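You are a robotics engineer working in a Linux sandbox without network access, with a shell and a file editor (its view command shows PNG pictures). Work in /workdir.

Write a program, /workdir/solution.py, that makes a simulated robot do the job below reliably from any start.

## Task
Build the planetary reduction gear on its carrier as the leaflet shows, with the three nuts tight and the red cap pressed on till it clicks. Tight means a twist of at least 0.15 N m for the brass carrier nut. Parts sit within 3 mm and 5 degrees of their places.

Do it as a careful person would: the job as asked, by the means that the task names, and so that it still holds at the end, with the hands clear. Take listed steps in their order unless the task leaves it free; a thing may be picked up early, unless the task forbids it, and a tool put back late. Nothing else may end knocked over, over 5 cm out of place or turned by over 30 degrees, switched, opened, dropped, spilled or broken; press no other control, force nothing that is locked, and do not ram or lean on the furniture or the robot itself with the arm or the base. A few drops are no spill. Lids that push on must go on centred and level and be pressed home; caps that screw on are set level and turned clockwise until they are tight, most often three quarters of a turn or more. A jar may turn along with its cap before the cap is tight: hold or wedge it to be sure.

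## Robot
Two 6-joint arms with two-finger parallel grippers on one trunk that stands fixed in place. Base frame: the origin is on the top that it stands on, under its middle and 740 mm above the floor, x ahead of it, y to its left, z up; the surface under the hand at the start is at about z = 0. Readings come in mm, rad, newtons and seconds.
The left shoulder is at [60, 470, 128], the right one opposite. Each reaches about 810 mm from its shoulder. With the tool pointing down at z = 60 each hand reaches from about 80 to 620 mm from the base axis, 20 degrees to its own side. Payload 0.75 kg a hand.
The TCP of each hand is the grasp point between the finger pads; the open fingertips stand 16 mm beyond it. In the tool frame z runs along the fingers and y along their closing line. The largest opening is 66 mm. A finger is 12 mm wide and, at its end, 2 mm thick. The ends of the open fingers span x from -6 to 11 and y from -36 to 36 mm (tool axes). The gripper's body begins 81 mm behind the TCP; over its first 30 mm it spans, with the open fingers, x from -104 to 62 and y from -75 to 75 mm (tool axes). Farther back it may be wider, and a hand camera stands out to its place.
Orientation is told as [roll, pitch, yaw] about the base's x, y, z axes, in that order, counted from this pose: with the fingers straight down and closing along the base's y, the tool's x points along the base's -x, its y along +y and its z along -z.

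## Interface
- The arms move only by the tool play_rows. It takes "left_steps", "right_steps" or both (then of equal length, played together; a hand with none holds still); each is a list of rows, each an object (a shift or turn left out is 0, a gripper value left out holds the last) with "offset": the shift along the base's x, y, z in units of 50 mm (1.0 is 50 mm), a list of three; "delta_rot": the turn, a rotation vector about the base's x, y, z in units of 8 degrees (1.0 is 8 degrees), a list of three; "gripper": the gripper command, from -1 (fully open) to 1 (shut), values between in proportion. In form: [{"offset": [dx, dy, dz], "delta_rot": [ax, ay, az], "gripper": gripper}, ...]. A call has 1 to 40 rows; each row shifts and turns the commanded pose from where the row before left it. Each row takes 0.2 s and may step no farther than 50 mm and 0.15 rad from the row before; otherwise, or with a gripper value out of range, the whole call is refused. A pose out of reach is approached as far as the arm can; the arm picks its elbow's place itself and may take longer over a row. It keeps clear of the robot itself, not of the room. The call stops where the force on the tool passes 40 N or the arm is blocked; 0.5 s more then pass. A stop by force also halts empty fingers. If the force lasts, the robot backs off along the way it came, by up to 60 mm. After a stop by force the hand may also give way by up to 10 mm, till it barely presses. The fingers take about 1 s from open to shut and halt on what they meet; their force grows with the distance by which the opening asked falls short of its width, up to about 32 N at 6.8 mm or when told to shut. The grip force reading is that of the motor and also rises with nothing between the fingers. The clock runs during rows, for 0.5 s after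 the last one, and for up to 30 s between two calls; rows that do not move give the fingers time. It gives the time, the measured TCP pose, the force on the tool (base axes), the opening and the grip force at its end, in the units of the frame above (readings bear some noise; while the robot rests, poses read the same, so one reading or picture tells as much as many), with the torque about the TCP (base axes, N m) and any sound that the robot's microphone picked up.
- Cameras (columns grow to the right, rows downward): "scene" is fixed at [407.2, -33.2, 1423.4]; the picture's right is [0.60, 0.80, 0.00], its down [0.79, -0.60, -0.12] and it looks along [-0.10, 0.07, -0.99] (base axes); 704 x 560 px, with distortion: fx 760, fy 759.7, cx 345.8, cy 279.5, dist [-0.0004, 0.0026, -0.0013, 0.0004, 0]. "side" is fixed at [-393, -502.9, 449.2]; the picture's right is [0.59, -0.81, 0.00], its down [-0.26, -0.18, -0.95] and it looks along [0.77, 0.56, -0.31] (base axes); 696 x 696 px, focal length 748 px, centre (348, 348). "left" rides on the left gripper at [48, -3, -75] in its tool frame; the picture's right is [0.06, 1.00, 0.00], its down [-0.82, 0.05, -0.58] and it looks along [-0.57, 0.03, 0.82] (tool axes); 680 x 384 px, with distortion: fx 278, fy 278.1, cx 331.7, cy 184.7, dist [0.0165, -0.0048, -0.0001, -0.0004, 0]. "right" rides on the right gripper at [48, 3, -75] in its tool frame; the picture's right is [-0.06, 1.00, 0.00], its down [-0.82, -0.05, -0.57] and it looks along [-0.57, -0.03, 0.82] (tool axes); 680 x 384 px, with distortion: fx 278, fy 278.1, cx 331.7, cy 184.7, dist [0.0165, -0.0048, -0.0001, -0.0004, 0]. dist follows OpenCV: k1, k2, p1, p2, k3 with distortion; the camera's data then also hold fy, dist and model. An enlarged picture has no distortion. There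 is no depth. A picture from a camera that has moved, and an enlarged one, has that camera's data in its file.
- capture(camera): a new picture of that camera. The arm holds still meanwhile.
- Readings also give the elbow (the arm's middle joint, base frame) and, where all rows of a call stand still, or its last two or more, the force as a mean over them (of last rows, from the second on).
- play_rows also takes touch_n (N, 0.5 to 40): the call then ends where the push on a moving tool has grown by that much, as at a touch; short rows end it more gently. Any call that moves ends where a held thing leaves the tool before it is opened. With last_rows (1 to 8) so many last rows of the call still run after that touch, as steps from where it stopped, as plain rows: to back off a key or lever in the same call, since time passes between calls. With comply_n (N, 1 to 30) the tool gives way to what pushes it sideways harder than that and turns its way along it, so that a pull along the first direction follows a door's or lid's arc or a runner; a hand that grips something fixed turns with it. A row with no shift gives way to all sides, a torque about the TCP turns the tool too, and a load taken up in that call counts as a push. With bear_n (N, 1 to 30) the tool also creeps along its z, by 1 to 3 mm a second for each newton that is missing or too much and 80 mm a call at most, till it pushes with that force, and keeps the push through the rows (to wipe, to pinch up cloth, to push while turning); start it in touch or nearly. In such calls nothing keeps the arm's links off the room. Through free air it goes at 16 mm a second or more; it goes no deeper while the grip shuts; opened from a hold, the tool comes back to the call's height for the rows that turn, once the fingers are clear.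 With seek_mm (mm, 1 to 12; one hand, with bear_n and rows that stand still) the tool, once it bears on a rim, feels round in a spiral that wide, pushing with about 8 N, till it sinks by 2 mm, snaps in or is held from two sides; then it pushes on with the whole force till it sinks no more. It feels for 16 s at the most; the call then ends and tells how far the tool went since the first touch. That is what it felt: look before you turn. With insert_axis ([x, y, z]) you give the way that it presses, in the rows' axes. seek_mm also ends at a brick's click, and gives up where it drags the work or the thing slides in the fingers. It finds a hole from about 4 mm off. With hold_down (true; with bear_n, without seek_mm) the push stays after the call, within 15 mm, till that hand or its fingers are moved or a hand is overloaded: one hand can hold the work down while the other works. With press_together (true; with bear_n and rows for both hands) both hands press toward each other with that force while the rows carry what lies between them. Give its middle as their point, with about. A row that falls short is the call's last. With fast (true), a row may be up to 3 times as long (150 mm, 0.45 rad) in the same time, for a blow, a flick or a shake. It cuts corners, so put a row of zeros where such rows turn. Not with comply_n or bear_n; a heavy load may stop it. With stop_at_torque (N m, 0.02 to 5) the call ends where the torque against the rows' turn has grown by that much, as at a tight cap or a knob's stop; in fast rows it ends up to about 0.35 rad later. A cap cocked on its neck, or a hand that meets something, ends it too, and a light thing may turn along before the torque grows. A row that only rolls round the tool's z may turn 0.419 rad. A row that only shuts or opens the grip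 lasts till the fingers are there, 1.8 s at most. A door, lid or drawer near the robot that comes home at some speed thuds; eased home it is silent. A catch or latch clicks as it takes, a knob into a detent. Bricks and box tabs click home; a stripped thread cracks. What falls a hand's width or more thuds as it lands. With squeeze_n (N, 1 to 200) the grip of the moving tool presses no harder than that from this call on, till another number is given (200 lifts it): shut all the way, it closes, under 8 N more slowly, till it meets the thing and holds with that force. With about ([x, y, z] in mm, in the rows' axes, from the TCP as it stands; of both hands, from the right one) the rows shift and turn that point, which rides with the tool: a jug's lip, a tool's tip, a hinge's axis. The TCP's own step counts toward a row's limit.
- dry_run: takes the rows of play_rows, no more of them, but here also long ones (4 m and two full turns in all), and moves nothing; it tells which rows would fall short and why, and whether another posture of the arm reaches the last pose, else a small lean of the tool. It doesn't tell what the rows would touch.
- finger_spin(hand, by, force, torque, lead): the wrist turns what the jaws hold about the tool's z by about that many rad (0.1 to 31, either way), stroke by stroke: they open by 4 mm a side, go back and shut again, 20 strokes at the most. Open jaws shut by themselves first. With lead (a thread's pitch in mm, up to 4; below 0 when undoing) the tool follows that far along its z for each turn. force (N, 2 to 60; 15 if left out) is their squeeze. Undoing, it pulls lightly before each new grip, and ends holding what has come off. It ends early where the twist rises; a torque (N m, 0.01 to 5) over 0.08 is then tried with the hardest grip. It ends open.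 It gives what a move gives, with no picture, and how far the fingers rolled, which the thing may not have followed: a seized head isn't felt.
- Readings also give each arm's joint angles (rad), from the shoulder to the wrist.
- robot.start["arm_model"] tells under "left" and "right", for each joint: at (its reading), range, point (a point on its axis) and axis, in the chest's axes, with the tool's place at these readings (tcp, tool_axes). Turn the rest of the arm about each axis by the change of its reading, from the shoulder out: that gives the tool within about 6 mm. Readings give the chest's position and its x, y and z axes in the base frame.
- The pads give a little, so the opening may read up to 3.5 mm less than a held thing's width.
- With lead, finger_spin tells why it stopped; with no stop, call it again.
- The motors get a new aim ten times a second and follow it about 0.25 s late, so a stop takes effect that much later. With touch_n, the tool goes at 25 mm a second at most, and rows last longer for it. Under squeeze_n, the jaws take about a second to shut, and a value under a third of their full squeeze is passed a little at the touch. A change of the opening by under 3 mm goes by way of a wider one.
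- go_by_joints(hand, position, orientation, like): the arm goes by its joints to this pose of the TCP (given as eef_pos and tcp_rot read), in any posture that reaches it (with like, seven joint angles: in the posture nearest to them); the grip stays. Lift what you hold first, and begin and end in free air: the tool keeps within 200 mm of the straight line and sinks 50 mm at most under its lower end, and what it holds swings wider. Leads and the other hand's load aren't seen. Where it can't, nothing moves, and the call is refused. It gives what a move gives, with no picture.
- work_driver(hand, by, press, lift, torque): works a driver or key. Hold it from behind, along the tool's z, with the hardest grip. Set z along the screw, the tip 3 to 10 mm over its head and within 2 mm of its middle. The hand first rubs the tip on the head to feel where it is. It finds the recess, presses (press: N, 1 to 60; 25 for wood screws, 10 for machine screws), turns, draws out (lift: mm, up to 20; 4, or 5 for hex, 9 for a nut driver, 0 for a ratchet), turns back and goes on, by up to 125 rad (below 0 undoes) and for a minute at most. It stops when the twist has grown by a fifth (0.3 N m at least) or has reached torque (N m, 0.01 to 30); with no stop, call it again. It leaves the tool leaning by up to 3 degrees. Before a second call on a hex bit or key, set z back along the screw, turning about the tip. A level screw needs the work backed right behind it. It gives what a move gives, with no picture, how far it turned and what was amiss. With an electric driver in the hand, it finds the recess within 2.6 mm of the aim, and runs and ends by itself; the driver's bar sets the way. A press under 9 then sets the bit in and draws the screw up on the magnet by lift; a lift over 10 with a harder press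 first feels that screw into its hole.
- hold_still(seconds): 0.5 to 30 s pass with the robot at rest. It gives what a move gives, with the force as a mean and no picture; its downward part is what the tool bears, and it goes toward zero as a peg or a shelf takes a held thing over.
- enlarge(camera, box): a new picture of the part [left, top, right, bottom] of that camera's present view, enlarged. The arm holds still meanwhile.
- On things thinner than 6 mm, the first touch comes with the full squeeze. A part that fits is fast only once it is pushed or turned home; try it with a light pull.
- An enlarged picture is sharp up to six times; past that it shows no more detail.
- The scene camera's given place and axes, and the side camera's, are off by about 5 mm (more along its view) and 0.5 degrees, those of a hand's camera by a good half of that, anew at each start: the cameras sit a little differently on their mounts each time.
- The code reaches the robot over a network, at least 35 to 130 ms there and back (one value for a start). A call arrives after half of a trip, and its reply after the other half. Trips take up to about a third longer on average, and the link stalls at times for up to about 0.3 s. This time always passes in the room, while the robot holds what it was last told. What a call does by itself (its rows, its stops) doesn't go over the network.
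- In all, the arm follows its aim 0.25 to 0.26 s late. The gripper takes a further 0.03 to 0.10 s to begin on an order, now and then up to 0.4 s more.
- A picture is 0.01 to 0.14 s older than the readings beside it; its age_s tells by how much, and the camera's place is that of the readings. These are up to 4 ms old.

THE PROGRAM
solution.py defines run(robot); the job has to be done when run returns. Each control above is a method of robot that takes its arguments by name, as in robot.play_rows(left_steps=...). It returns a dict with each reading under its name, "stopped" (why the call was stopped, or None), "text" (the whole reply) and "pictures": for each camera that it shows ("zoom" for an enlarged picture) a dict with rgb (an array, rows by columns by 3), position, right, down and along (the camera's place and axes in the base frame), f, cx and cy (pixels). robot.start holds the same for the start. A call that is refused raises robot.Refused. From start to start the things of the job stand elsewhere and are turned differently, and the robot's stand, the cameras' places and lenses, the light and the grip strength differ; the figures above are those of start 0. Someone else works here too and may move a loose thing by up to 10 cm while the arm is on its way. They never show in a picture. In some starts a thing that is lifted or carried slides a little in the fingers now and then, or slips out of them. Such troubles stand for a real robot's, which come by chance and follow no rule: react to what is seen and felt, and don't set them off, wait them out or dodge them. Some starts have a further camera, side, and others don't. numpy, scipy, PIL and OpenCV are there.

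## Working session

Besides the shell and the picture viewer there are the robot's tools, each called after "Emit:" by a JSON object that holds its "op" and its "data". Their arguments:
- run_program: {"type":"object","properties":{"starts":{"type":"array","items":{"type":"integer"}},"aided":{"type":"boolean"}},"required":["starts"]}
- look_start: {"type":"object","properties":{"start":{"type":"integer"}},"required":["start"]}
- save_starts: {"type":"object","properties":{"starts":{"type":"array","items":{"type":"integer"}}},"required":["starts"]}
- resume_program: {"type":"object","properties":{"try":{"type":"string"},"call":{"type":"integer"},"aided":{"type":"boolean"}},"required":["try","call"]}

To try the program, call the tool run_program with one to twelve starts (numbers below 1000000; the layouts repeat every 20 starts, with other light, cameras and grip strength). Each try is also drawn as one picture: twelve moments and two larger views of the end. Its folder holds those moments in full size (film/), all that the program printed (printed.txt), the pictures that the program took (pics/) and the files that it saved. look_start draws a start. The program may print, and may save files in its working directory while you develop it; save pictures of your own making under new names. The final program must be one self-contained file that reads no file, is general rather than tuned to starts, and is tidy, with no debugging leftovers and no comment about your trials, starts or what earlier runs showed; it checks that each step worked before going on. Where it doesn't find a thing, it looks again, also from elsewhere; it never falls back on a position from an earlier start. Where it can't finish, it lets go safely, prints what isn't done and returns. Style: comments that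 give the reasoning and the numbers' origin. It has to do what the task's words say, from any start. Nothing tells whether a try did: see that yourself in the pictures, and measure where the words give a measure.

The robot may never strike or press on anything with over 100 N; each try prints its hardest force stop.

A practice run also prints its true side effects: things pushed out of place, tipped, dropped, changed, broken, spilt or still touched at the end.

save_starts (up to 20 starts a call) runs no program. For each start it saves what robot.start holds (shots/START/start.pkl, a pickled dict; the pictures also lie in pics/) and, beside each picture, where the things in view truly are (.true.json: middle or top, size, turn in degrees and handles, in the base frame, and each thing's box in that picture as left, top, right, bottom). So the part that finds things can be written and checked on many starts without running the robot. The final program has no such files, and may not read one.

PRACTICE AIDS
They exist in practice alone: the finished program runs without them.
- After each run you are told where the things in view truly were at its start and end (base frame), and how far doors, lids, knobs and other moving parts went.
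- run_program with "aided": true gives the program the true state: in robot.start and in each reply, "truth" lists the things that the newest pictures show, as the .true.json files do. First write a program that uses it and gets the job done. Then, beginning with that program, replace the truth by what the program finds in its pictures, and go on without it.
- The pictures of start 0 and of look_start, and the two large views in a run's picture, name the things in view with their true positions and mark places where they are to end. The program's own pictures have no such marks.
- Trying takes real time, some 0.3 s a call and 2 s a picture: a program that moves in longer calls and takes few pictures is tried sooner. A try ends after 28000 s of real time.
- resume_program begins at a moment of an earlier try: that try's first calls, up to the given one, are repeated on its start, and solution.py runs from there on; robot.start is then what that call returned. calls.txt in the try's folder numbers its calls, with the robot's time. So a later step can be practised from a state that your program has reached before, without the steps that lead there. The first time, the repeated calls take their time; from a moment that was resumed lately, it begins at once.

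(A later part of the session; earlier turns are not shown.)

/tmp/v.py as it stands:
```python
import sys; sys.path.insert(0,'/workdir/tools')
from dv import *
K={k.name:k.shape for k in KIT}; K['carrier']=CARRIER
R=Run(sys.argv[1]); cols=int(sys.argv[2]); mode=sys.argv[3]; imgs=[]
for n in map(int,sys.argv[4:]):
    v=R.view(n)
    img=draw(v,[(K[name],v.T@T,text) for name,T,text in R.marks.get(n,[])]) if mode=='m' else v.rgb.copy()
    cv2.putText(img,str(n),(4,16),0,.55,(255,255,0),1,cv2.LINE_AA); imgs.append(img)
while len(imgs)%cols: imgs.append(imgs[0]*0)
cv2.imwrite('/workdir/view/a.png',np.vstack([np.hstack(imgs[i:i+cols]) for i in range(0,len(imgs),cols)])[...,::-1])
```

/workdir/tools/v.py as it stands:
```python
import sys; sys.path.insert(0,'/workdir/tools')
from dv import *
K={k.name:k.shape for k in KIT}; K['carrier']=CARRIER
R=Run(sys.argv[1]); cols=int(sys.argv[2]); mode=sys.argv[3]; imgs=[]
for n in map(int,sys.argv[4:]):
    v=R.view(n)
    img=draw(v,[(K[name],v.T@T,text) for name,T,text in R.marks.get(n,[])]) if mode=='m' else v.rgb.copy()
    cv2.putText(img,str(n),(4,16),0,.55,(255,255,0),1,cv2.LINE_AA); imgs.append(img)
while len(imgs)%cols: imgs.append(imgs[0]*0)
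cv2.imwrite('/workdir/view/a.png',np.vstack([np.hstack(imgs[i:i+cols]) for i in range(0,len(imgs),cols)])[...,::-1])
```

View /workdir/runs/015_start19/film.png

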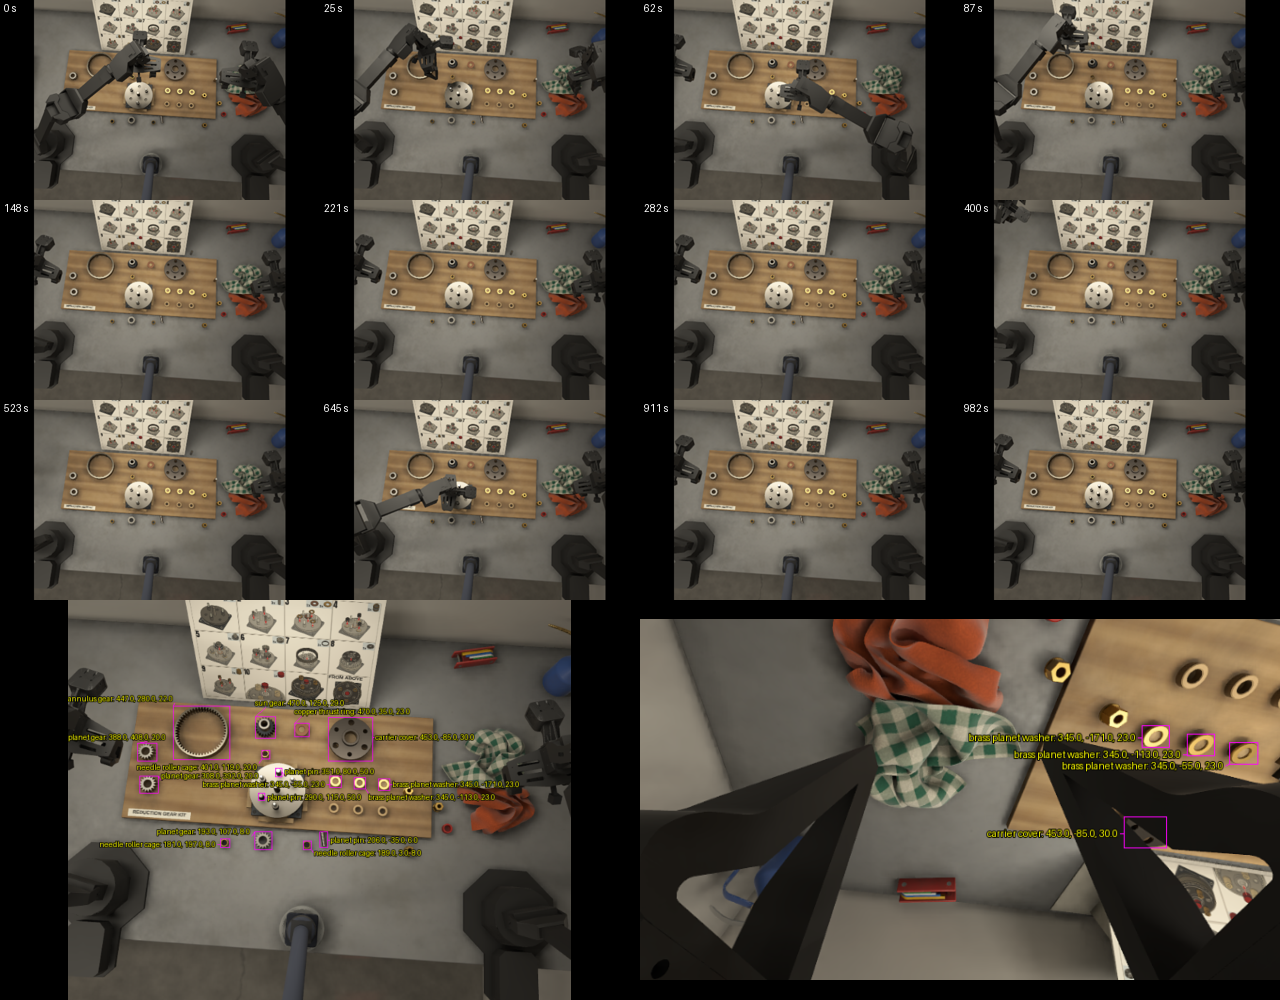

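```bash
cd /workdir; python tools/v.py 015_start19 3 r 43 99 161 254 83 97; sed -n 150,400p runs/015_start19/out.txt | grep -v "identify\|doubtful" | cut -c1-200 | tail -40
```

```text
324 plan pin 4.76 [ 547.79 -160.09   18.69] right
327 grasp right pin 0.3 26 tilt 9.33 slant 9.0 [0.53 0.98 0.8  0.08 1.24 2.45]
330   settle [-0.13 -1.12  0.73]
331   shut 10.5 [-1.03 -0.72 -0.68]
334   hold v334 pin 0.78 0.63 0.7 [ 0.48 -0.16  0.1  -0.01 -0.91  0.01]
336 set down right [150.69  40.56   0.  ] [ 0. -0.  1.] 0 [-0.03 -1.13 -1.08]
339 plan pin 1.96 [150.66  39.44  18.  ] left
342 grasp left pin 0.04 26 tilt 0.9 slant -0.0 [-1.37  0.6   1.48  0.02  1.04 -2.14]
345   settle [ 0.11 -0.3   0.53]
346   shut 10.5 [ 0.11 -0.01 -0.27]
348 insert left pin tilt 0.14 [-1.02  0.5   1.44  0.03  1.19  0.58] [1.04 0.89 0.2 ]
349   hold v349 pin 0.67 0.44 0.54 [ 1.14  0.2  -0.78  0.22 -1.17 -0.  ]
350   carrier v350 0.77 0.49 [ 0.33  0.34  0.57  0.01 -0.11  0.01]
351   settle [-0.37 -0.56  0.55]
352   settle [ 0.23  0.43 -1.34]
353   settle [ 0.32  0.55 -0.17]
354   stage 6.5 0 [-0.51 -0.24  0.41]
355   stage -1.2 0 [-0.44 -0.04  0.91]
359   carrier v359 0.77 0.48 [ 0.38  0.31  0.71 -0.15 -0.09  0.09]
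359 confirm v359 pin 0.7 0.78 1 [ 0.01 -0.06  0.31  0.13  0.45 -0.  ]
359 ==== step 2 pin clock 656.0 wall 1208 cpu 204
394   dry ok
397   dry ok
413   dry ok
456   dry ok
459   dry ok
481   dry ok
502   dry ok
505   dry ok
536   dry left hand would fall short: row 6 (row 6: the arm would meet the robot's body; short by 20.0 mm and 0.0 rad; no clear posture reaches the last pose fr
537   dry left hand would fall short: row 6 (row 6: the arm would meet the robot's body; short by 18.0 mm and 0.0 rad; no clear posture reaches the last pose fr
538   dry ok
546 ==== end clock 981.5 wall 1780 cpu 302
```

View /workdir/view/a.png

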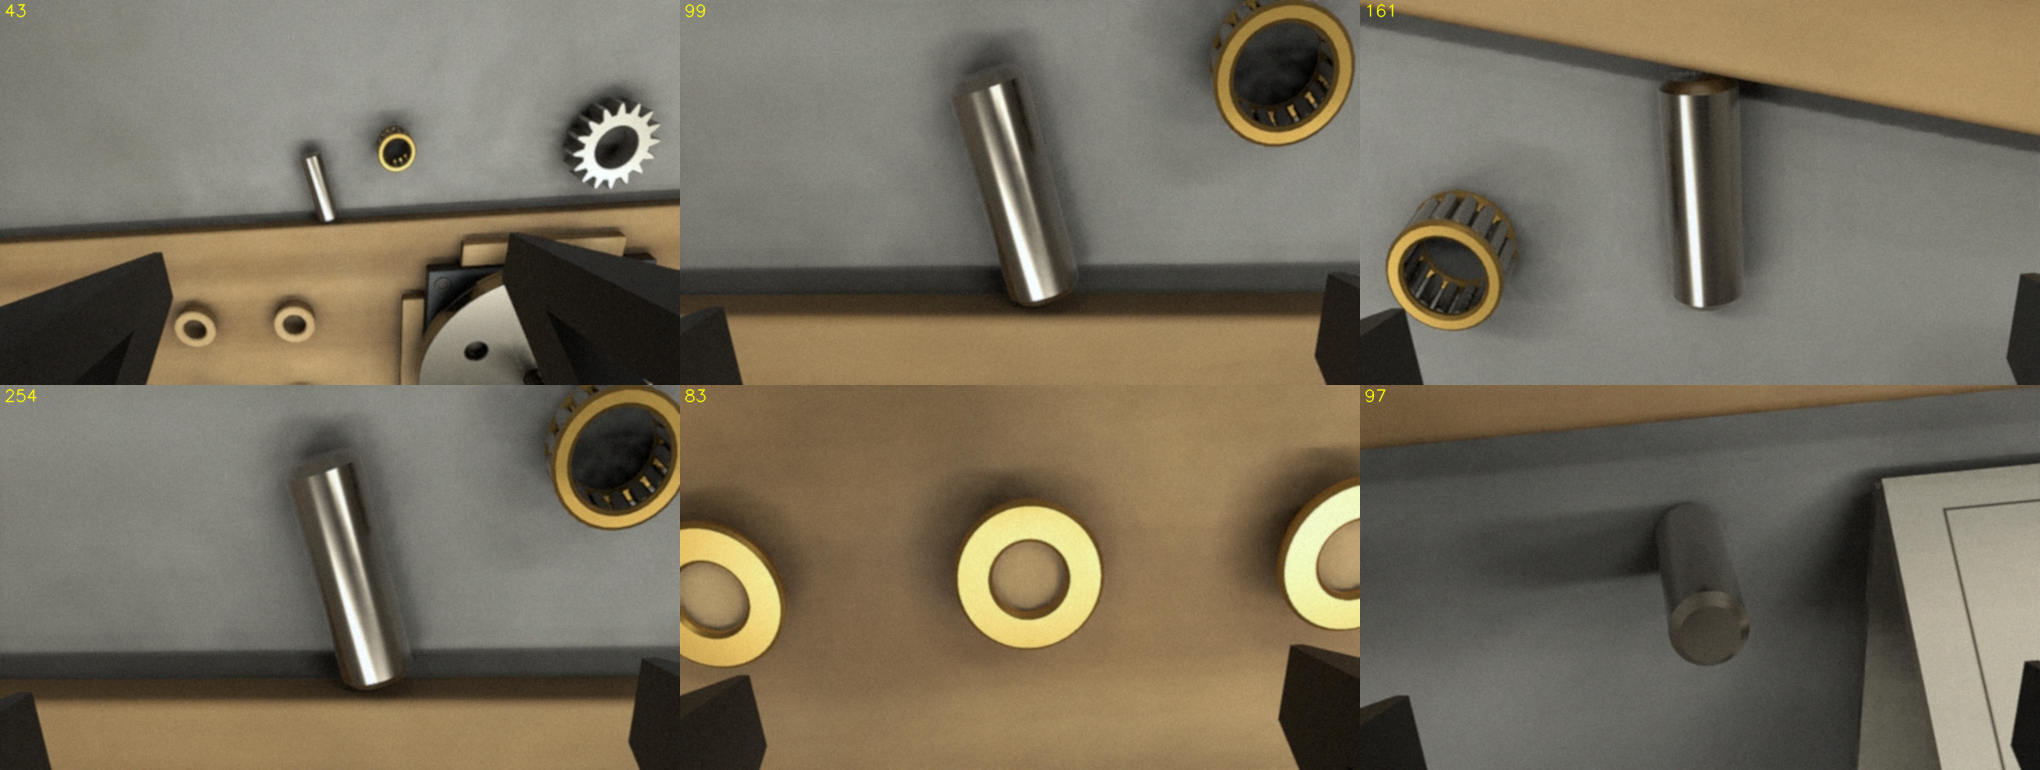

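```bash
cd /workdir; cat src/b_vision.py
```

```text
# --------------------------------------------------------------------------------------------
# Seeing: edge models of known things are fitted to the sharp edges of a picture. Bare metal
# mirrors whatever is round it, so its outline is trusted and its shade is not.
# --------------------------------------------------------------------------------------------

class Shape:
    """The edges that a thing shows, and the upright cylinders with which it hides others."""

    def __init__(self):
        self.points, self.along, self.length = np.zeros((0, 3)), np.zeros((0, 3)), np.zeros(0)
        self.faces = np.zeros((0, 2, 3))  # an edge shows only if one of its two faces does
        self.rods, self.solids = [], []

    def _add(self, points, along, length, faces=None):
        self.points = np.vstack([self.points, points])
        self.along = np.vstack([self.along, along])
        self.length = np.r_[self.length, np.full(len(points), length)]
        self.faces = np.vstack([self.faces, np.zeros((len(points), 2, 3)) if faces is None else faces])
        return self

    def ring(self, r, z, at=(0, 0), weight=1.0, slopes=None):
        """slopes: how far the normals of its two faces lean outward from straight up."""
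        n = 32 if r < 8 else 48 if r < 25 else 128
        a = (np.arange(n) + 0.5) * 2 * np.pi / n
        out = np.c_[np.cos(a), np.sin(a), np.zeros(n)]
        faces = None if slopes is None else np.stack([out * np.sin(s) + Z * np.cos(s) for s in slopes], 1)
        return self._add(r * out + (at[0], at[1], z), np.cross(Z, out), weight * 2 * np.pi * r / n, faces)

    def tube(self, r, z0, z1, bevel, at=(0, 0), bore=0.0, bore_bevel=0.0, foot=True):
        """A turned body with bevelled edges; r may be 0 for a bore alone."""
        for radius, cut, way in ((r, bevel, 1), (bore, bore_bevel, -1)):
            if radius:
                lean = way * np.pi / 4
                self.ring(radius - way * cut, z1, at, slopes=(0, lean))
                self.ring(radius, z1 - cut, at, slopes=(lean, 2 * lean))
                if foot:
                    self.ring(radius, z0 + cut, at, slopes=(2 * lean, 3 * lean))
                    self.ring(radius - way * cut, z0, at, slopes=(3 * lean, 4 * lean))
        if r:
            self.rod(r, z0 + bevel * foot, z1 - bevel, at)
            self.solid(r, z0 + bevel * foot, z1 - bevel, at, [(at[0], at[1], bore)] if bore else [])
        return self

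    def line(self, a, b, n=6, faces=None, weight=1.0):
        a, b = np.array(a, float), np.array(b, float)
        return self._add(a + np.outer((np.arange(n) + 0.5) / n, b - a), np.tile(unit(b - a), (n, 1)),
                         weight * np.linalg.norm(b - a) / n, None if faces is None else np.tile(faces, (n, 1, 1)))

    def block(self, corners, z0, z1, n=6, weight=1.0):
        """A prism on corners that run anticlockwise."""
        corners = [np.array([x, y, 0.0]) for x, y, *_ in corners]
        walls = [unit(np.cross(b - a, Z)) for a, b in zip(corners, corners[1:] + corners[:1])]
        for k, (a, b) in enumerate(zip(corners, corners[1:] + corners[:1])):
            self.line(a + z1 * Z, b + z1 * Z, n, (walls[k], Z), weight)
            self.line(a + z0 * Z, b + z0 * Z, n, (walls[k], walls[k]), weight / 2)
            self.line(a + z0 * Z, a + z1 * Z, 8, (walls[k - 1], walls[k]), weight / 2)
        return self

    def teeth(self, count, z, flank, face=1):
        """A gear's face; flank lists (radius, half thickness) from a tooth's root to its tip."""
        side = [(r, math.asin(half / r)) for r, half in flank]
        tooth = [(r, -a) for r, a in side] + side[::-1]
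        corners = [polar(r, a + 2 * np.pi * k / count, z) for k in range(count) for r, a in tooth]
        for a, b in zip(corners, corners[1:] + corners[:1]):
            self.line(a, b, 1, (face * Z, face * Z))
        return self

    def rod(self, r, z0, z1, at=(0, 0)):
        """The two sides of a cylinder's outline, which depend on where it is seen from."""
        self.rods.append((at[0], at[1], r, z0, z1))
        return self

    def solid(self, r, z0, z1, at=(0, 0), holes=()):
        self.solids.append((at[0], at[1], r, z0, z1, holes))
        return self

    def hides(self, points, eye):
        """Which points are hidden from the eye (both in this shape's axes)."""
        ray = eye - points
        rise = np.where(np.abs(ray[:, 2]) < 1e-6, 1e-6, ray[:, 2])
        flat = np.maximum((ray[:, :2] ** 2).sum(1), 1e-9)
        hidden = np.zeros(len(points), bool)
        skin = 0.06  # an edge must not be hidden by the face that it lies on
        for x, y, r, z0, z1, holes in self.solids:
            ta, tb = (z0 + skin - points[:, 2]) / rise, (z1 - skin - points[:, 2]) / rise
            t0, t1 = np.maximum(np.minimum(ta, tb), 0), np.minimum(np.maximum(ta, tb), 1)
            off = points[:, :2] - (x, y)
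            t = np.clip(-(off * ray[:, :2]).sum(1) / flat, t0, np.maximum(t0, t1))
            hit = (t1 > t0) & (((off + t[:, None] * ray[:, :2]) ** 2).sum(1) < (r - skin) ** 2)
            for hx, hy, hr in holes:
                off = points[:, :2] - (hx, hy)
                ends = [((off + s[:, None] * ray[:, :2]) ** 2).sum(1) for s in (t0, t1)]
                hit &= np.maximum(*ends) > (hr + skin) ** 2
            hidden |= hit
        return hidden

    def edges(self, eye):
        """Points, directions and lengths of the edges seen from the eye."""
        facing = (np.einsum('ifk,ik->if', self.faces, eye - self.points) >= 0).any(1)
        points, along, length = [self.points[facing]], [self.along[facing]], [self.length[facing]]
        for x, y, r, z0, z1 in self.rods:
            off = eye[:2] - (x, y)
            if np.hypot(*off) > r:
                n = 6 if z1 - z0 < 8 else 16
                z = z0 + (np.arange(n) + 0.5) * (z1 - z0) / n
                for side in (-1, 1):
                    foot = polar(r, heading(off) + side * np.arccos(r / np.hypot(*off))) + (x, y, 0)
                    points.append(foot + np.outer(z, Z))
                    along.append(np.tile(Z, (n, 1)))
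                    length.append(np.full(n, (z1 - z0) / n))
        points, along, length = np.vstack(points), np.vstack(along), np.concatenate(length)
        seen = ~self.hides(points, eye)
        return points[seen], along[seen], length[seen]


def camera_pose(picture):
    axes = np.array([picture['right'], picture['down'], picture['along']], float).T
    return pose(picture['position'], Rotation.from_matrix(axes).as_matrix())


def redness(rgb):
    """Over 2.5 for the cap, even under glare; under 1 for wood, brass and steel in any tint of light."""
    return np.sqrt(rgb.astype(np.float32) + 8) @ np.float32([1, -1.5, 0.5])


def edge_tensor(image, faintest):
    """The products xx, xy and yy of a picture's slopes, and the least power that stands out from its grain."""
    smooth = cv2.GaussianBlur(image, (0, 0), 0.8)
    gx, gy = (np.atleast_3d(cv2.Scharr(smooth, cv2.CV_32F, *d, scale=1 / 32)) for d in ((1, 0), (0, 1)))
    tensor = np.dstack([(gx * gx).sum(2), (gx * gy).sum(2), (gy * gy).sum(2)])
    return tensor, 14 * float(np.median(tensor[::4, ::4, 0] + tensor[::4, ::4, 2])) + faintest


class View:
    """A picture without distortion, with the strength and direction of its edges."""
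    BINS = 8

    def __init__(self, picture, T=None):
        self.rgb, self.T = picture['rgb'], T  # T: where the camera truly is
        self.f, self.centre = float(picture['f']), np.array([picture['cx'], picture['cy']], float)
        if 'dist' in picture:
            K = np.array([[self.f, 0, self.centre[0]], [0, picture['fy'], self.centre[1]], [0, 0, 1]])
            pinhole = np.array([[self.f, 0, self.centre[0]], [0, self.f, self.centre[1]], [0, 0, 1]])
            maps = cv2.initUndistortRectifyMap(K, np.asarray(picture['dist'], float), None, pinhole,
                                               self.rgb.shape[1::-1], cv2.CV_32FC1)
            self.rgb = cv2.remap(self.rgb, *maps, cv2.INTER_LINEAR, borderMode=cv2.BORDER_REPLICATE)
        self.size = np.array(self.rgb.shape[1::-1])
        self.blind = np.zeros(self.rgb.shape[:2], np.uint8)  # where the fingers are
        self.hiders = []                                     # (shape, pose in the camera's axes)
        self.muted = np.zeros((self.BINS, *self.blind.shape), np.uint8)  # known edges, by direction
        self.tensor, self.floor = edge_tensor(np.sqrt(self.rgb.astype(np.float32) + 8), 0.004)  # the root evens out the grain
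        self._maps = {}

    def keep_red(self):
        """Keeps only the outlines of red things, and the edges within them."""
        red = redness(self.rgb)
        outlines, floor = edge_tensor(np.maximum(red, 0.5), 0.03)
        within = cv2.erode(np.uint8(cv2.blur(red, (3, 3)) > 2), np.ones((11, 11), np.uint8))
        self.tensor, self._maps = np.where(within[..., None], self.tensor, outlines * self.floor / floor), {}

    def project(self, points):
        return self.centre + self.f * points[..., :2] / np.maximum(points[..., 2:], 1e-3)

    def pixel(self, points):
        """Where points of the base frame are in the picture."""
        return self.project(apply(inv(self.T), points))

    def place(self, pixel, height):
        """The point at this height that a pixel shows."""
        ray = self.T[:3, :3] @ np.r_[(pixel - self.centre) / self.f, 1.0]
        return self.T[:3, 3] + ray * (height - self.T[2, 3]) / ray[2]

    def scale(self, point):
        """Pixels to the mm at a point of the base frame."""
        return self.f / max(apply(inv(self.T), point)[2], 20)

    def silhouette(self, points, margin=0):
        """The pixels within the hull of these points (camera's axes)."""
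        hull = cv2.convexHull(np.clip(self.project(points), -1e5, 1e5).astype(np.int32))
        mask = cv2.fillConvexPoly(np.zeros_like(self.blind), hull, 1)
        return cv2.polylines(mask, [hull], True, 1, 2 * margin + 1) > 0

    def ignore(self, mask):
        self.blind[mask] = 1
        for maps in self._maps.values():
            maps[:, mask] = 0

    def mute(self, shape, T, margin):
        """Keeps the edges of a known thing (base frame) out of the slides, but not those that cross them."""
        _, _, uv, normal, length, _ = self.outline(shape, inv(self.T) @ T, whole=True)
        half = np.maximum(length, 8)[:, None] / 2 * normal[:, ::-1] * (1, -1)
        strokes, bins = np.stack([uv - half, uv + half], 1).round().astype(np.int32), self.bins(normal)
        for k, layer in enumerate(self.muted):
            cv2.polylines(layer, list(strokes[(bins - k + 1) % self.BINS < 3]), False, 1, 2 * margin + 1)
        for maps in self._maps.values():
            maps[self.muted > 0] = 0

    def bins(self, normal):
        return np.round(np.arctan2(normal[:, 1], normal[:, 0]) * self.BINS / np.pi).astype(int) % self.BINS

    def outline(self, shape, T, whole=False):
        """The edges of shape at T (camera's axes) that this picture should show, and their share of all."""
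        points, along, length = shape.edges(inv(T)[:3, 3])
        P, D = apply(T, points), along @ T[:3, :3].T
        uv = self.project(P)
        keep = (P[:, 2] > 20) & (uv > 3).all(1) & (uv < self.size - 4).all(1)
        if not whole:
            keep[keep] = self.blind[uv[keep, 1].astype(int), uv[keep, 0].astype(int)] == 0
        for other, where in self.hiders:
            if keep.any():
                back = inv(where)
                keep[keep] = ~other.hides(apply(back, P[keep]), back[:3, 3])
        share = length[keep].sum() / max(length.sum(), 1e-9)
        points, P, D, uv, length = points[keep], P[keep], D[keep], uv[keep], length[keep]
        tangent = self.f * (D[:, :2] - P[:, :2] * D[:, 2:] / P[:, 2:]) / P[:, 2:]
        scale = np.maximum(np.linalg.norm(tangent, axis=1), 1e-6)
        normal = np.c_[-tangent[:, 1], tangent[:, 0]] / scale[:, None]
        return points, P, uv, normal, length * scale, share

    def crossings(self, uv, normal, reach):
        """Along each normal: where edges of that direction cross it, and how clear each is."""
        s = np.arange(-np.ceil(reach) - 1, np.ceil(reach) + 1.1, 1.0, dtype=np.float32)
        at = (uv[:, None, :] + s[None, :, None] * normal[:, None, :]).astype(np.float32)
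        t = cv2.remap(self.tensor, at[..., 0], at[..., 1], cv2.INTER_LINEAR)
        nx, ny = normal[:, :1], normal[:, 1:]
        power = np.maximum(t[..., 0] * nx * nx + 2 * t[..., 1] * nx * ny + t[..., 2] * ny * ny, 0)
        g = np.sqrt(power)
        before, mid, after = g[:, :-2], g[:, 1:-1], g[:, 2:]
        peak = (mid >= before) & (mid > after)
        shift = 0.5 * (before - after) / np.minimum(before - 2 * mid + after, -1e-9)
        square = (power / (t[..., 0] + t[..., 2] + 1e-9))[:, 1:-1] ** 4
        clear = np.where(peak, square * mid ** 2 / (mid ** 2 + self.floor), 0)
        return s[1:-1] + np.where(peak, shift, 0), clear

    def direction_maps(self, slack):
        """Per direction: how clear an edge of that direction lies within slack pixels."""
        if slack not in self._maps:
            a, b, c = cv2.split(self.tensor)
            power = a + c
            g = np.sqrt(power)
            sharp = np.clip(3 * (g - cv2.blur(g, (7, 7))) / (g + 1e-6), 0, 1)  # not soft shadows
            clear = sharp * power / (power + self.floor)
            cos2, sin2 = (a - c) / (power + 1e-9), 2 * b / (power + 1e-9)
            kernel = np.ones((2 * slack + 1,) * 2, np.uint8)
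            maps = []
            for k in range(self.BINS):
                angle = 2 * np.pi * k / self.BINS
                fits = np.clip((cos2 * np.float32(np.cos(angle)) + sin2 * np.float32(np.sin(angle)) - 0.6) / 0.3, 0, 1)
                maps.append(cv2.blur(cv2.dilate(clear * fits, kernel), (3, 3)))
            self._maps[slack] = np.array(maps) * ((self.blind | self.muted) == 0)
            self._maps[slack][:, [0, -1]] = self._maps[slack][:, :, [0, -1]] = 0
        return self._maps[slack]

    def slide(self, shape, T, reach, slack=2, most=120):
        """Slides the outline over the picture: the best score and the shift (pixels) that gave it."""
        _, _, uv, normal, length, share = self.outline(shape, T, whole=True)
        if share < 0.15:
            return 0.0, np.zeros(2)
        marks = np.searchsorted(np.cumsum(length), (np.arange(most) + 0.5) * length.sum() / most)
        uv, k = uv[marks], self.bins(normal[marks])
        steps = np.arange(-(reach // slack), reach // slack + 1).astype(int) * slack
        u = np.clip(np.round(uv[:, :1]).astype(int) + steps, 0, self.size[0] - 1)
        v = np.clip(np.round(uv[:, 1:]).astype(int) + steps, 0, self.size[1] - 1)
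        score = self.direction_maps(slack)[k[:, None, None], v[:, :, None], u[:, None, :]].mean(0)
        row, column = np.unravel_index(score.argmax(), score.shape)
        return float(score[row, column]), steps[[column, row]]

    def fit(self, shape, T, doubt, reach=8.0, expected=None):
        """Moves T till the outline lies on the picture's edges.

        doubt is the covariance of T's step from expected. The pull of each edge fades with its
        distance, over a range that narrows from reach to a pixel.
        """
        expected = T if expected is None else expected
        belief = np.linalg.inv(doubt)
        ranges = [reach]
        while ranges[-1] > 1.0:
            ranges.append(max(ranges[-1] / 2, 1.0))
        for width in ranges + [1.0]:
            points, P, uv, normal, length, share = self.outline(shape, T)
            if len(uv) < 8:
                return Fit(expected, doubt)
            offsets, clear = self.crossings(uv, normal, 2.5 * width)
            push = self.f * np.c_[normal, -(normal * P[:, :2]).sum(1) / P[:, 2]] / P[:, 2:] @ T[:3, :3]
            J = np.c_[push, np.cross(points, push)]
            count = length / 12  # errors along an edge are alike over about 12 pixels
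            strayed, step = step_between(expected, T), np.zeros(6)
            for _ in range(4):
                pull = clear * np.exp(-0.5 * ((offsets - (J @ step)[:, None]) / width) ** 2)
                total = pull.sum(1)
                target = (pull * offsets).sum(1) / (total + 1e-9)
                weight = count * total / (total + 0.25) / max(0.7, 0.5 * width) ** 2
                information = J.T @ (weight[:, None] * J) + belief
                step = np.linalg.solve(information, J.T @ (weight * target) - belief @ strayed)
            T = nudged(T, step)
        match = (clear * np.exp(-0.5 * ((offsets - (J @ step)[:, None]) / 1.2) ** 2)).max(1)
        # Straight clutter can match one or two sides of an outline, but not all of them.
        outward = normal * np.sign(((uv - (uv.min(0) + uv.max(0)) / 2) * normal).sum(1))[:, None]
        sides = np.maximum(outward @ polar(1, np.arange(8) * np.pi / 4, np.zeros(8))[:2], 0) ** 4 * length[:, None]
        weakest = (match @ sides / (sides.sum(0) + 0.005 * length.sum())).min()
        return Fit(T, np.linalg.inv(information), match @ length / length.sum(), weakest, length.sum(), share)


class Fit:
    """A fitted pose and its covariance. share: how much of the outline is in sight; length: that in
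    pixels; score: how much of it lies on edges; weakest: the same for its worst side."""

    def __init__(self, T, covariance, score=0.0, weakest=0.0, length=0.0, share=0.0):
        self.T, self.covariance, self.score, self.weakest = T, covariance, score, weakest
        self.length, self.share, self.quality = length, share, (score + weakest) / 2


def spread(shifts, turns, T=np.eye(4)):
    """The covariance of a thing at T in a frame that is this unsure (mm and rad, by its axes)."""
    C = carried(T)
    return C @ np.diag(np.r_[np.broadcast_to(shifts, 3), np.broadcast_to(turns, 3)] ** 2) @ C.T
```

```bash
cd /workdir; ls runs/015_start19/film; grep -n "SETBACK\|STOPPED\|tight route\|surprise\|SOUND" runs/015_start{19,3,2,12}/out.txt | cut -c1-200 | head -60; python tools/v.py 015_start19 3 r 246 248 277 279 235 237
```

```text
00_0s.png
01_25s.png
02_62s.png
03_87s.png
04_148s.png
05_221s.png
06_282s.png
07_400s.png
08_523s.png
09_645s.png
10_911s.png
11_982s.png
runs/015_start3/out.txt:446:571 STOPPED stopped in row 3 (left hand): the torque grew by the amount asked; the commanded pose is now the measured one
runs/015_start3/out.txt:491:643 STOPPED stopped in row 3 (left hand): the torque grew by the amount asked; the commanded pose is now the measured one
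runs/015_start3/out.txt:542:729 STOPPED stopped in row 3 (left hand): the torque grew by the amount asked; the commanded pose is now the measured one
runs/015_start3/out.txt:564:764 SOUND heard: snap
runs/015_start2/out.txt:422:515 STOPPED stopped in row 3 (left hand): the torque grew by the amount asked; the commanded pose is now the measured one
runs/015_start2/out.txt:466:586 STOPPED stopped in row 3 (left hand): the torque grew by the amount asked; the commanded pose is now the measured one
runs/015_start2/out.txt:511:655 STOPPED stopped in row 18 (left hand): the torque grew by the amount asked; the commanded pose is now the measured one
runs/015_start2/out.txt:516:662 STOPPED stopped in row 3 (left hand): the torque grew by the amount asked; the commanded pose is now the measured one
runs/015_start2/out.txt:542:705 SOUND heard: snap
runs/015_start12/out.txt:421:509 STOPPED stopped in row 3 (left hand): the torque grew by the amount asked; the commanded pose is now the measured one
runs/015_start12/out.txt:459:563 STOPPED stopped in row 4 (left hand): the torque grew by the amount asked; the commanded pose is now the measured one
runs/015_start12/out.txt:466:572 STOPPED stopped in row 3 (left hand): the torque grew by the amount asked; the commanded pose is now the measured one
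runs/015_start12/out.txt:514:649 STOPPED stopped in row 17 (left hand): the torque grew by the amount asked; the commanded pose is now the measured one
runs/015_start12/out.txt:519:656 STOPPED stopped in row 3 (left hand): the torque grew by the amount asked; the commanded pose is now the measured one
runs/015_start12/out.txt:538:685 SOUND heard: snapTraceback (most recent call last):
  File "/workdir/tools/v.py", line 6, in <module>
    v=R.view(n)
  File "/workdir/tools/dv.py", line 18, in view
    T,side,mount,w=s.meta[n]; v=View(pic(s.by[n]),T); mask_fingers(v,mount,w); v.n=n; v.mount=mount; return v
                   ~~~~~~^^^
KeyError: 246
```

View /workdir/view/a.png

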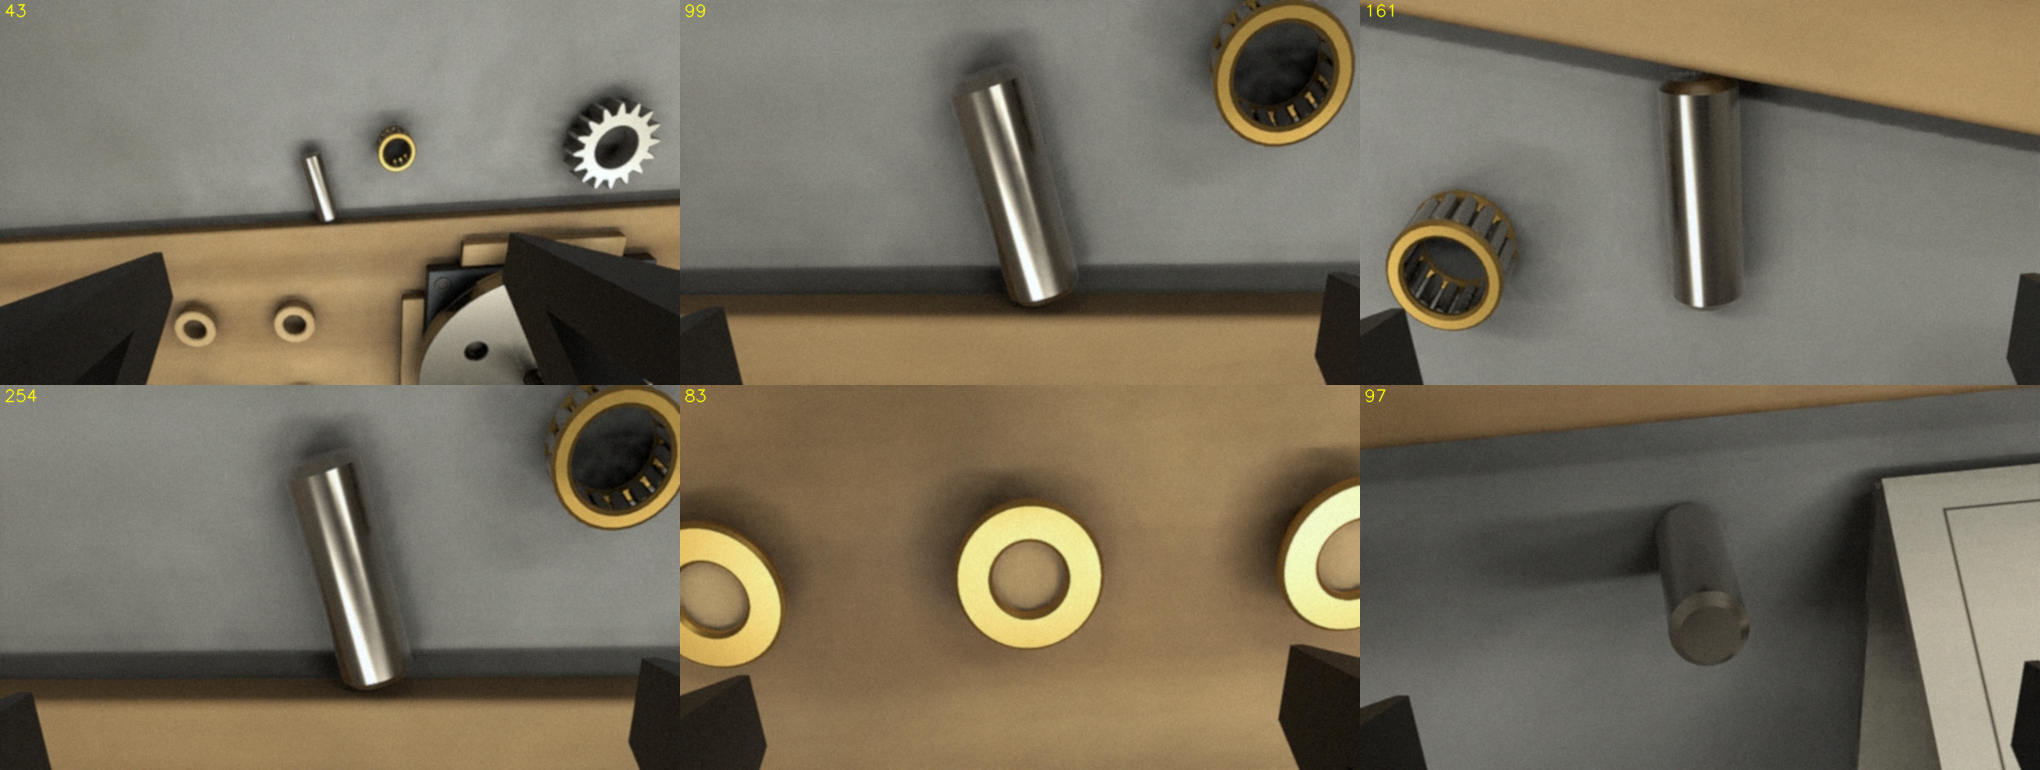

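```bash
cd /workdir; cat tools/dv.py tools/v.py; python tools/v.py 015_start19 3 r 248 277 279 235 237 239 241 243 245; sed -n 505,520p runs/015_start12/out.txt | cut -c1-200;  sed -n 405,425p runs/015_start12/out.txt | cut -c1-200
```

```text
# offline access to a dev run: views with true poses, marks, drawing
import sys,pickle,glob; sys.path.insert(0,'/workdir/tools')
for _f in sorted(glob.glob('/workdir/src/[a-z]_*.py'))+['/workdir/src/dev.py']: exec(compile(open(_f).read(),_f,'exec'))
from lg import load,pic; from mont import mont
class Rb: pass
class Run:
    def __init__(s,name):
        s.name=name; s.L=load(name); s.meta={}; s.marks={}
        with open(f'/workdir/runs/{name}/views.pkl','rb') as f:
            while True:
                try: m=pickle.load(f)
                except (EOFError,pickle.UnpicklingError): break
                if m[0]=='view': s.meta[m[1]]=m[2:]
                elif m[0]=='mark': s.marks.setdefault(m[1],[]).append(m[2:])
        s.by={d['n']:d for d in s.L}
    def tagged(s,tag): return [n for n in s.meta if tag in s.by[n]['tag']]
    def view(s,n):
        T,side,mount,w=s.meta[n]; v=View(pic(s.by[n]),T); mask_fingers(v,mount,w); v.n=n; v.mount=mount; return v
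    def bench(s):
        r=Rb(); r.start=dict(s.L[0]['r']); r.start['pictures']={n:pic(s.L[0],n) for n in s.L[0]['r']['pictures']}
        b=Bench([Arm(r,x) for x in('left','right')]); b.carrier=pickle.load(open(f'/workdir/runs/{s.name}/carrier.pkl','rb')); return b
def draw(v,items,blind=False):
    img=v.rgb.copy()
    if blind: img[v.blind>0]=img[v.blind>0]//2+np.array([60,0,60],np.uint8)
    for k,(shape,T,text) in enumerate(items):
        c=[(0,255,0),(0,255,255),(255,0,255),(255,120,0)][k%4]; C=inv(v.T)@T
        for p in v.outline(shape,C,True)[2]: cv2.circle(img,tuple(np.round(p*16).astype(int)),9,c,-1,cv2.LINE_AA,4)
        if text: p=np.clip(v.project(C[:3,3])+(12,-12),(0,28),(560,375)); cv2.putText(img,text,tuple(p.astype(int)),0,.55,c,1,cv2.LINE_AA)
    return img
import sys; sys.path.insert(0,'/workdir/tools')
from dv import *
K={k.name:k.shape for k in KIT}; K['carrier']=CARRIER
R=Run(sys.argv[1]); cols=int(sys.argv[2]); mode=sys.argv[3]; imgs=[]
for n in map(int,sys.argv[4:]):
    v=R.view(n)
    img=draw(v,[(K[name],v.T@T,text) for name,T,text in R.marks.get(n,[])]) if mode=='m' else v.rgb.copy()
    cv2.putText(img,str(n),(4,16),0,.55,(255,255,0),1,cv2.LINE_AA); imgs.append(img)
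while len(imgs)%cols: imgs.append(imgs[0]*0)
cv2.imwrite('/workdir/view/a.png',np.vstack([np.hstack(imgs[i:i+cols]) for i in range(0,len(imgs),cols)])[...,::-1])
635   settle [ 0.09  0.82 -0.26]
636   stroke 31.84 5.24 False [-0.11, 0.12, 0.07] 17.9 [-0.91  0.53 27.33]
638   settle [-0.31 -0.28 -0.03]
639   stroke 30.8 5.22 False [-0.03, -0.08, 0.04] 17.9 [-0.01 -0.07 27.48]
641   settle [0.67 0.83 0.31]
642   stroke 29.76 5.25 False [-0.08, 0.21, 0.11] 17.9 [-0.91  0.64 27.91]
645   settle [-0.22  0.58 -1.14]
646   nut v646 0.57 [ 20.29 -35.5   29.14] 28.72
647   settle [ 0.59 -0.15  0.08]
649 STOPPED stopped in row 17 (left hand): the torque grew by the amount asked; the commanded pose is now the measured one
649   stroke 28.72 1.52 True [-0.04, 0.13, -0.2] 18.1 [-4.41  0.52 27.95]
652   settle [-0.16 -0.03 -2.71]
653   nut v653 0.65 [ 20.35 -35.6   28.76] 28.5
654   settle [-0.05  0.14  1.85]
656 STOPPED stopped in row 3 (left hand): the torque grew by the amount asked; the commanded pose is now the measured one
656   stroke 28.5 0.05 True [0.06, 0.06, -0.34] 18.2 [ 0.89 -2.69 30.67]
482   stroke 35.0 5.23 False [0.03, 0.1, 0.11] 17.9 [-0.66 -0.24 27.15]
484   settle [-0.74 -0.04  0.79]
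485   stroke 33.96 5.25 False [0.0, -0.01, 0.04] 17.9 [ 0.05 -0.54 28.87]
487   settle [-0.36 -0.13 -0.67]
488   stroke 32.92 5.23 False [-0.17, 0.07, 0.11] 17.9 [-0.98  0.18 25.75]
490   settle [-1.25 -0.32 -0.13]
491   stroke 31.88 5.24 False [-0.01, 0.07, 0.14] 17.9 [-0.16 -0.32 28.07]
493   settle [ 0.13  0.38 -0.27]
494   stroke 30.83 5.23 False [-0.23, 0.06, 0.1] 17.9 [-0.78 -0.12 26.54]
496   settle [ 0.02  0.18 -0.34]
497   stroke 29.79 5.24 False [-0.13, 0.08, 0.09] 17.9 [-0.76  0.08 28.77]
500   settle [0.18 0.16 0.53]
501   nut v501 0.65 [19.71 34.61 29.07] 28.75
503   stroke 28.75 1.58 False [-0.08, -0.11, 0.11] 18.1 [-3.78  0.41 28.19]
506   settle [ 0.07 -0.5   0.24]
507   nut v507 0.7 [20.02 34.48 28.4 ] 28.5
509 STOPPED stopped in row 3 (left hand): the torque grew by the amount asked; the commanded pose is now the measured one
509   stroke 28.5 0.16 True [-0.13, -0.01, -0.22] 17.9 [ 1.37 -4.47 28.73]
512 ==== step 17 nut clock 933.8 wall 2214 cpu 160
512 plan nut 5.4 [149.92 -73.38   9.72] left
514 identify v514 nut [150.4 -73.5  11.1] t0 q0.77 s0.82 w6.4 | nut [154.3 -70.8  10.2] t95 q0.24 s0.38 w-0.2
```

View /workdir/view/a.png

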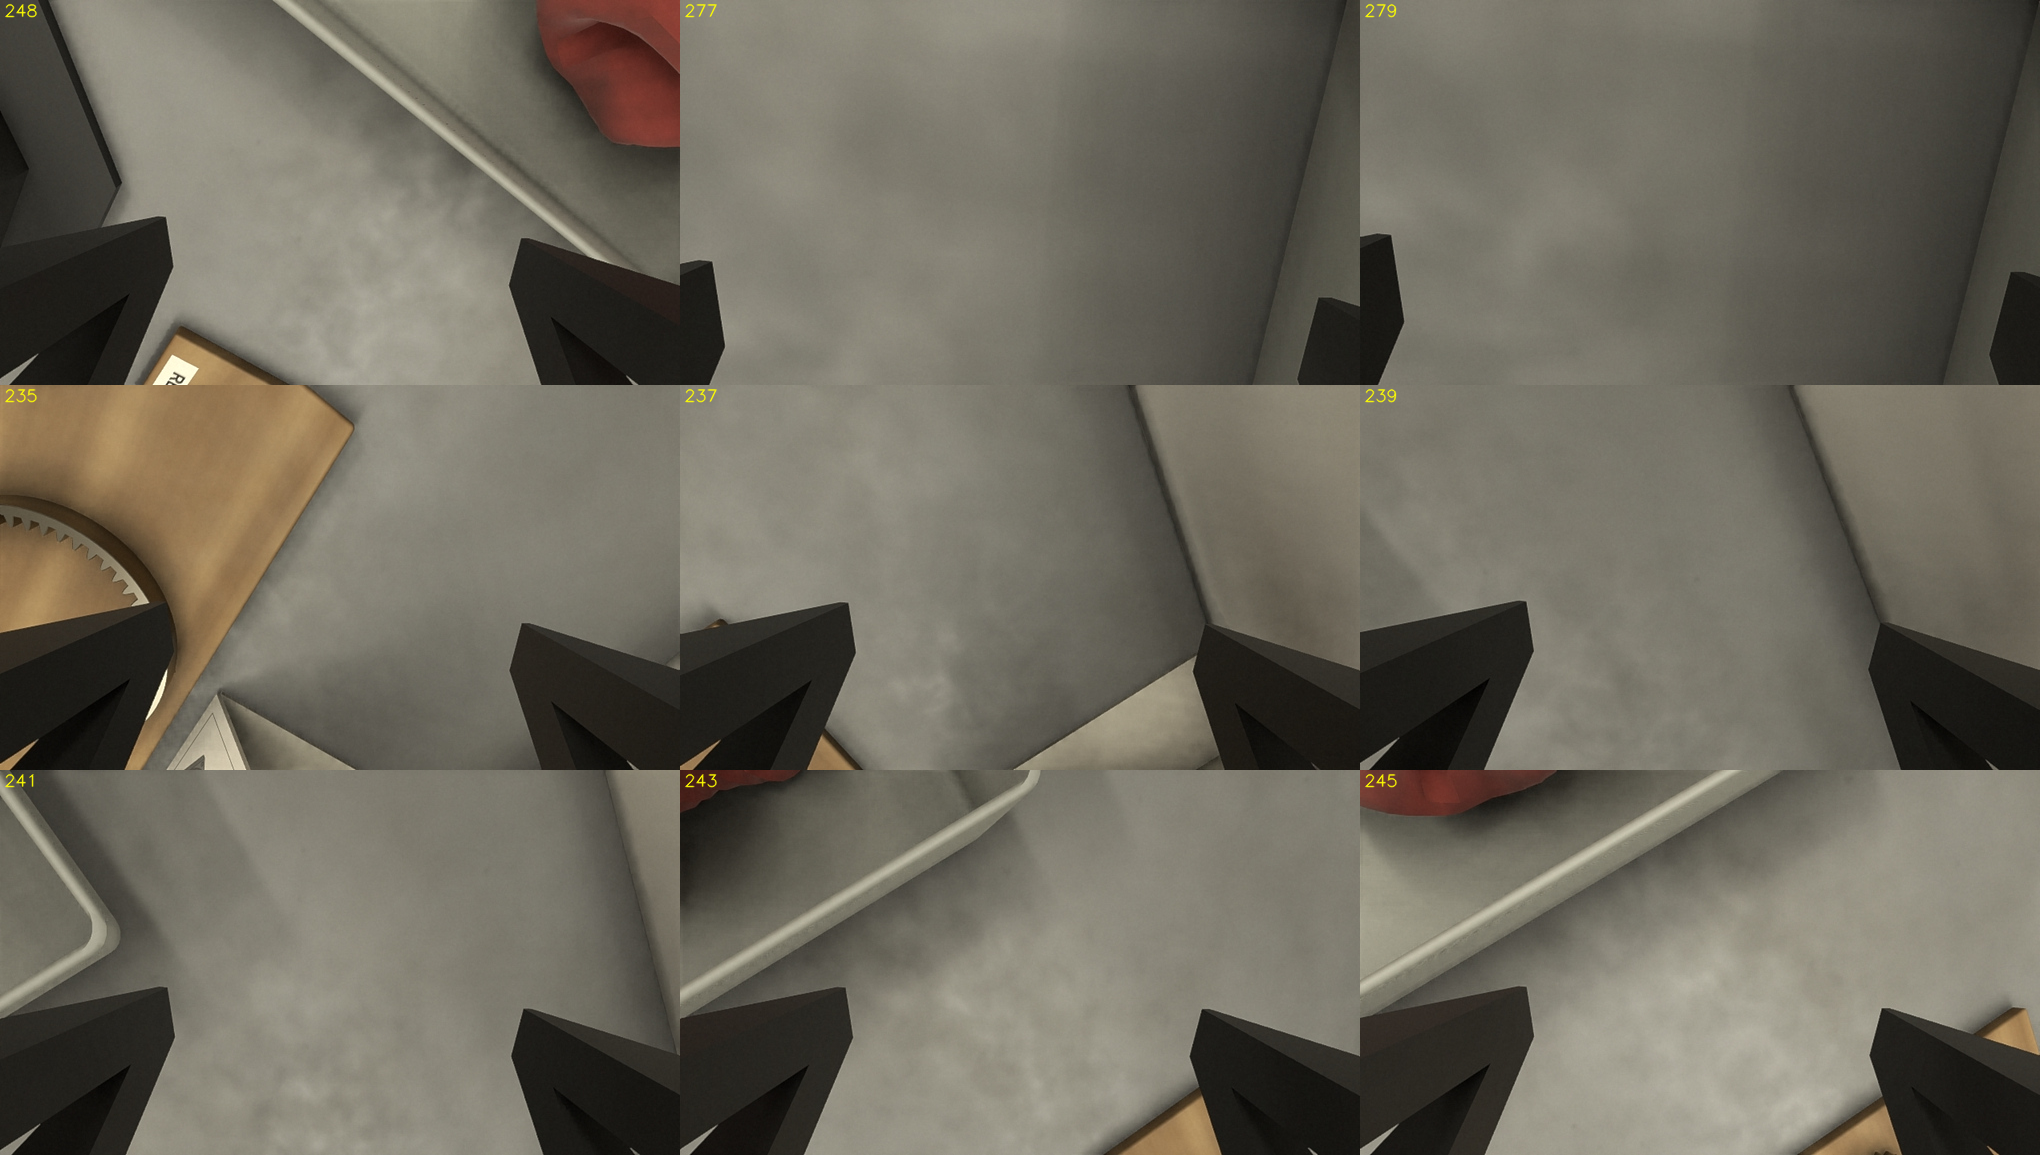

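```bash
cd /workdir; cat runs/015_start12/printed.txt | cut -c1-600; ls runs/015_start12 runs/015_start12/pics | head -40; cat tools/truth.py; cat /tmp/t1.py; ls shots | head -50
```

```text
The gear is built: the three nuts are tight and the cap has clicked.
calls 688 clock 1287.0 wall 3100
runs/015_start12:
calls.txt
film
film.png
log.pkl
out.txt
pics
printed.txt
solution.py
state00.pkl
state01.pkl
state02.pkl
state03.pkl
state04.pkl
state05.pkl
state06.pkl
state07.pkl
state08.pkl
state09.pkl
state10.pkl
state11.pkl
state12.pkl
state13.pkl
state14.pkl
state15.pkl
state16.pkl
state17.pkl
state18.pkl
state19.pkl
views.pkl

runs/015_start12/pics:
000_left.json
000_left.png
000_right.json
000_right.png
000_scene.json
000_scene.png
000_side.json
000_side.png
import json,glob,numpy as np
def truth(k):
    T={}
    for f in sorted(glob.glob(f'/workdir/shots/{k%20}/pics/*.true.json')):
        for t in json.load(open(f))['things']: T[(t['name'],tuple(t['centre']))]=t
    return list(T.values())
SH={'planet pin':'pin','brass planet washer':'washer','needle roller cage':'cage','planet gear':'planet','copper thrust ring':'thrust','sun gear':'sun','annulus gear':'annulus','carrier cover':'cover'}
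exec(open('/workdir/tools/dv.py').read())
import time
DEV.loud=1
for name in sys.argv[1:]:
    R=Run(name); b=R.bench(); V=[R.view(n) for n in R.tagged('survey')]; print(name); it=iter(V); t=time.time()
    def go_and_look(bench,point,distance,size,yaws=None): return next(it) if distance==280 else None
    take_stock(b,[0]*len(V),close_looks=9); print(time.time()-t,[k.name for k in b.missing()])
0
1
10
11
12
13
14
15
16
17
18
19
2
3
4
5
6
7
8
9
```

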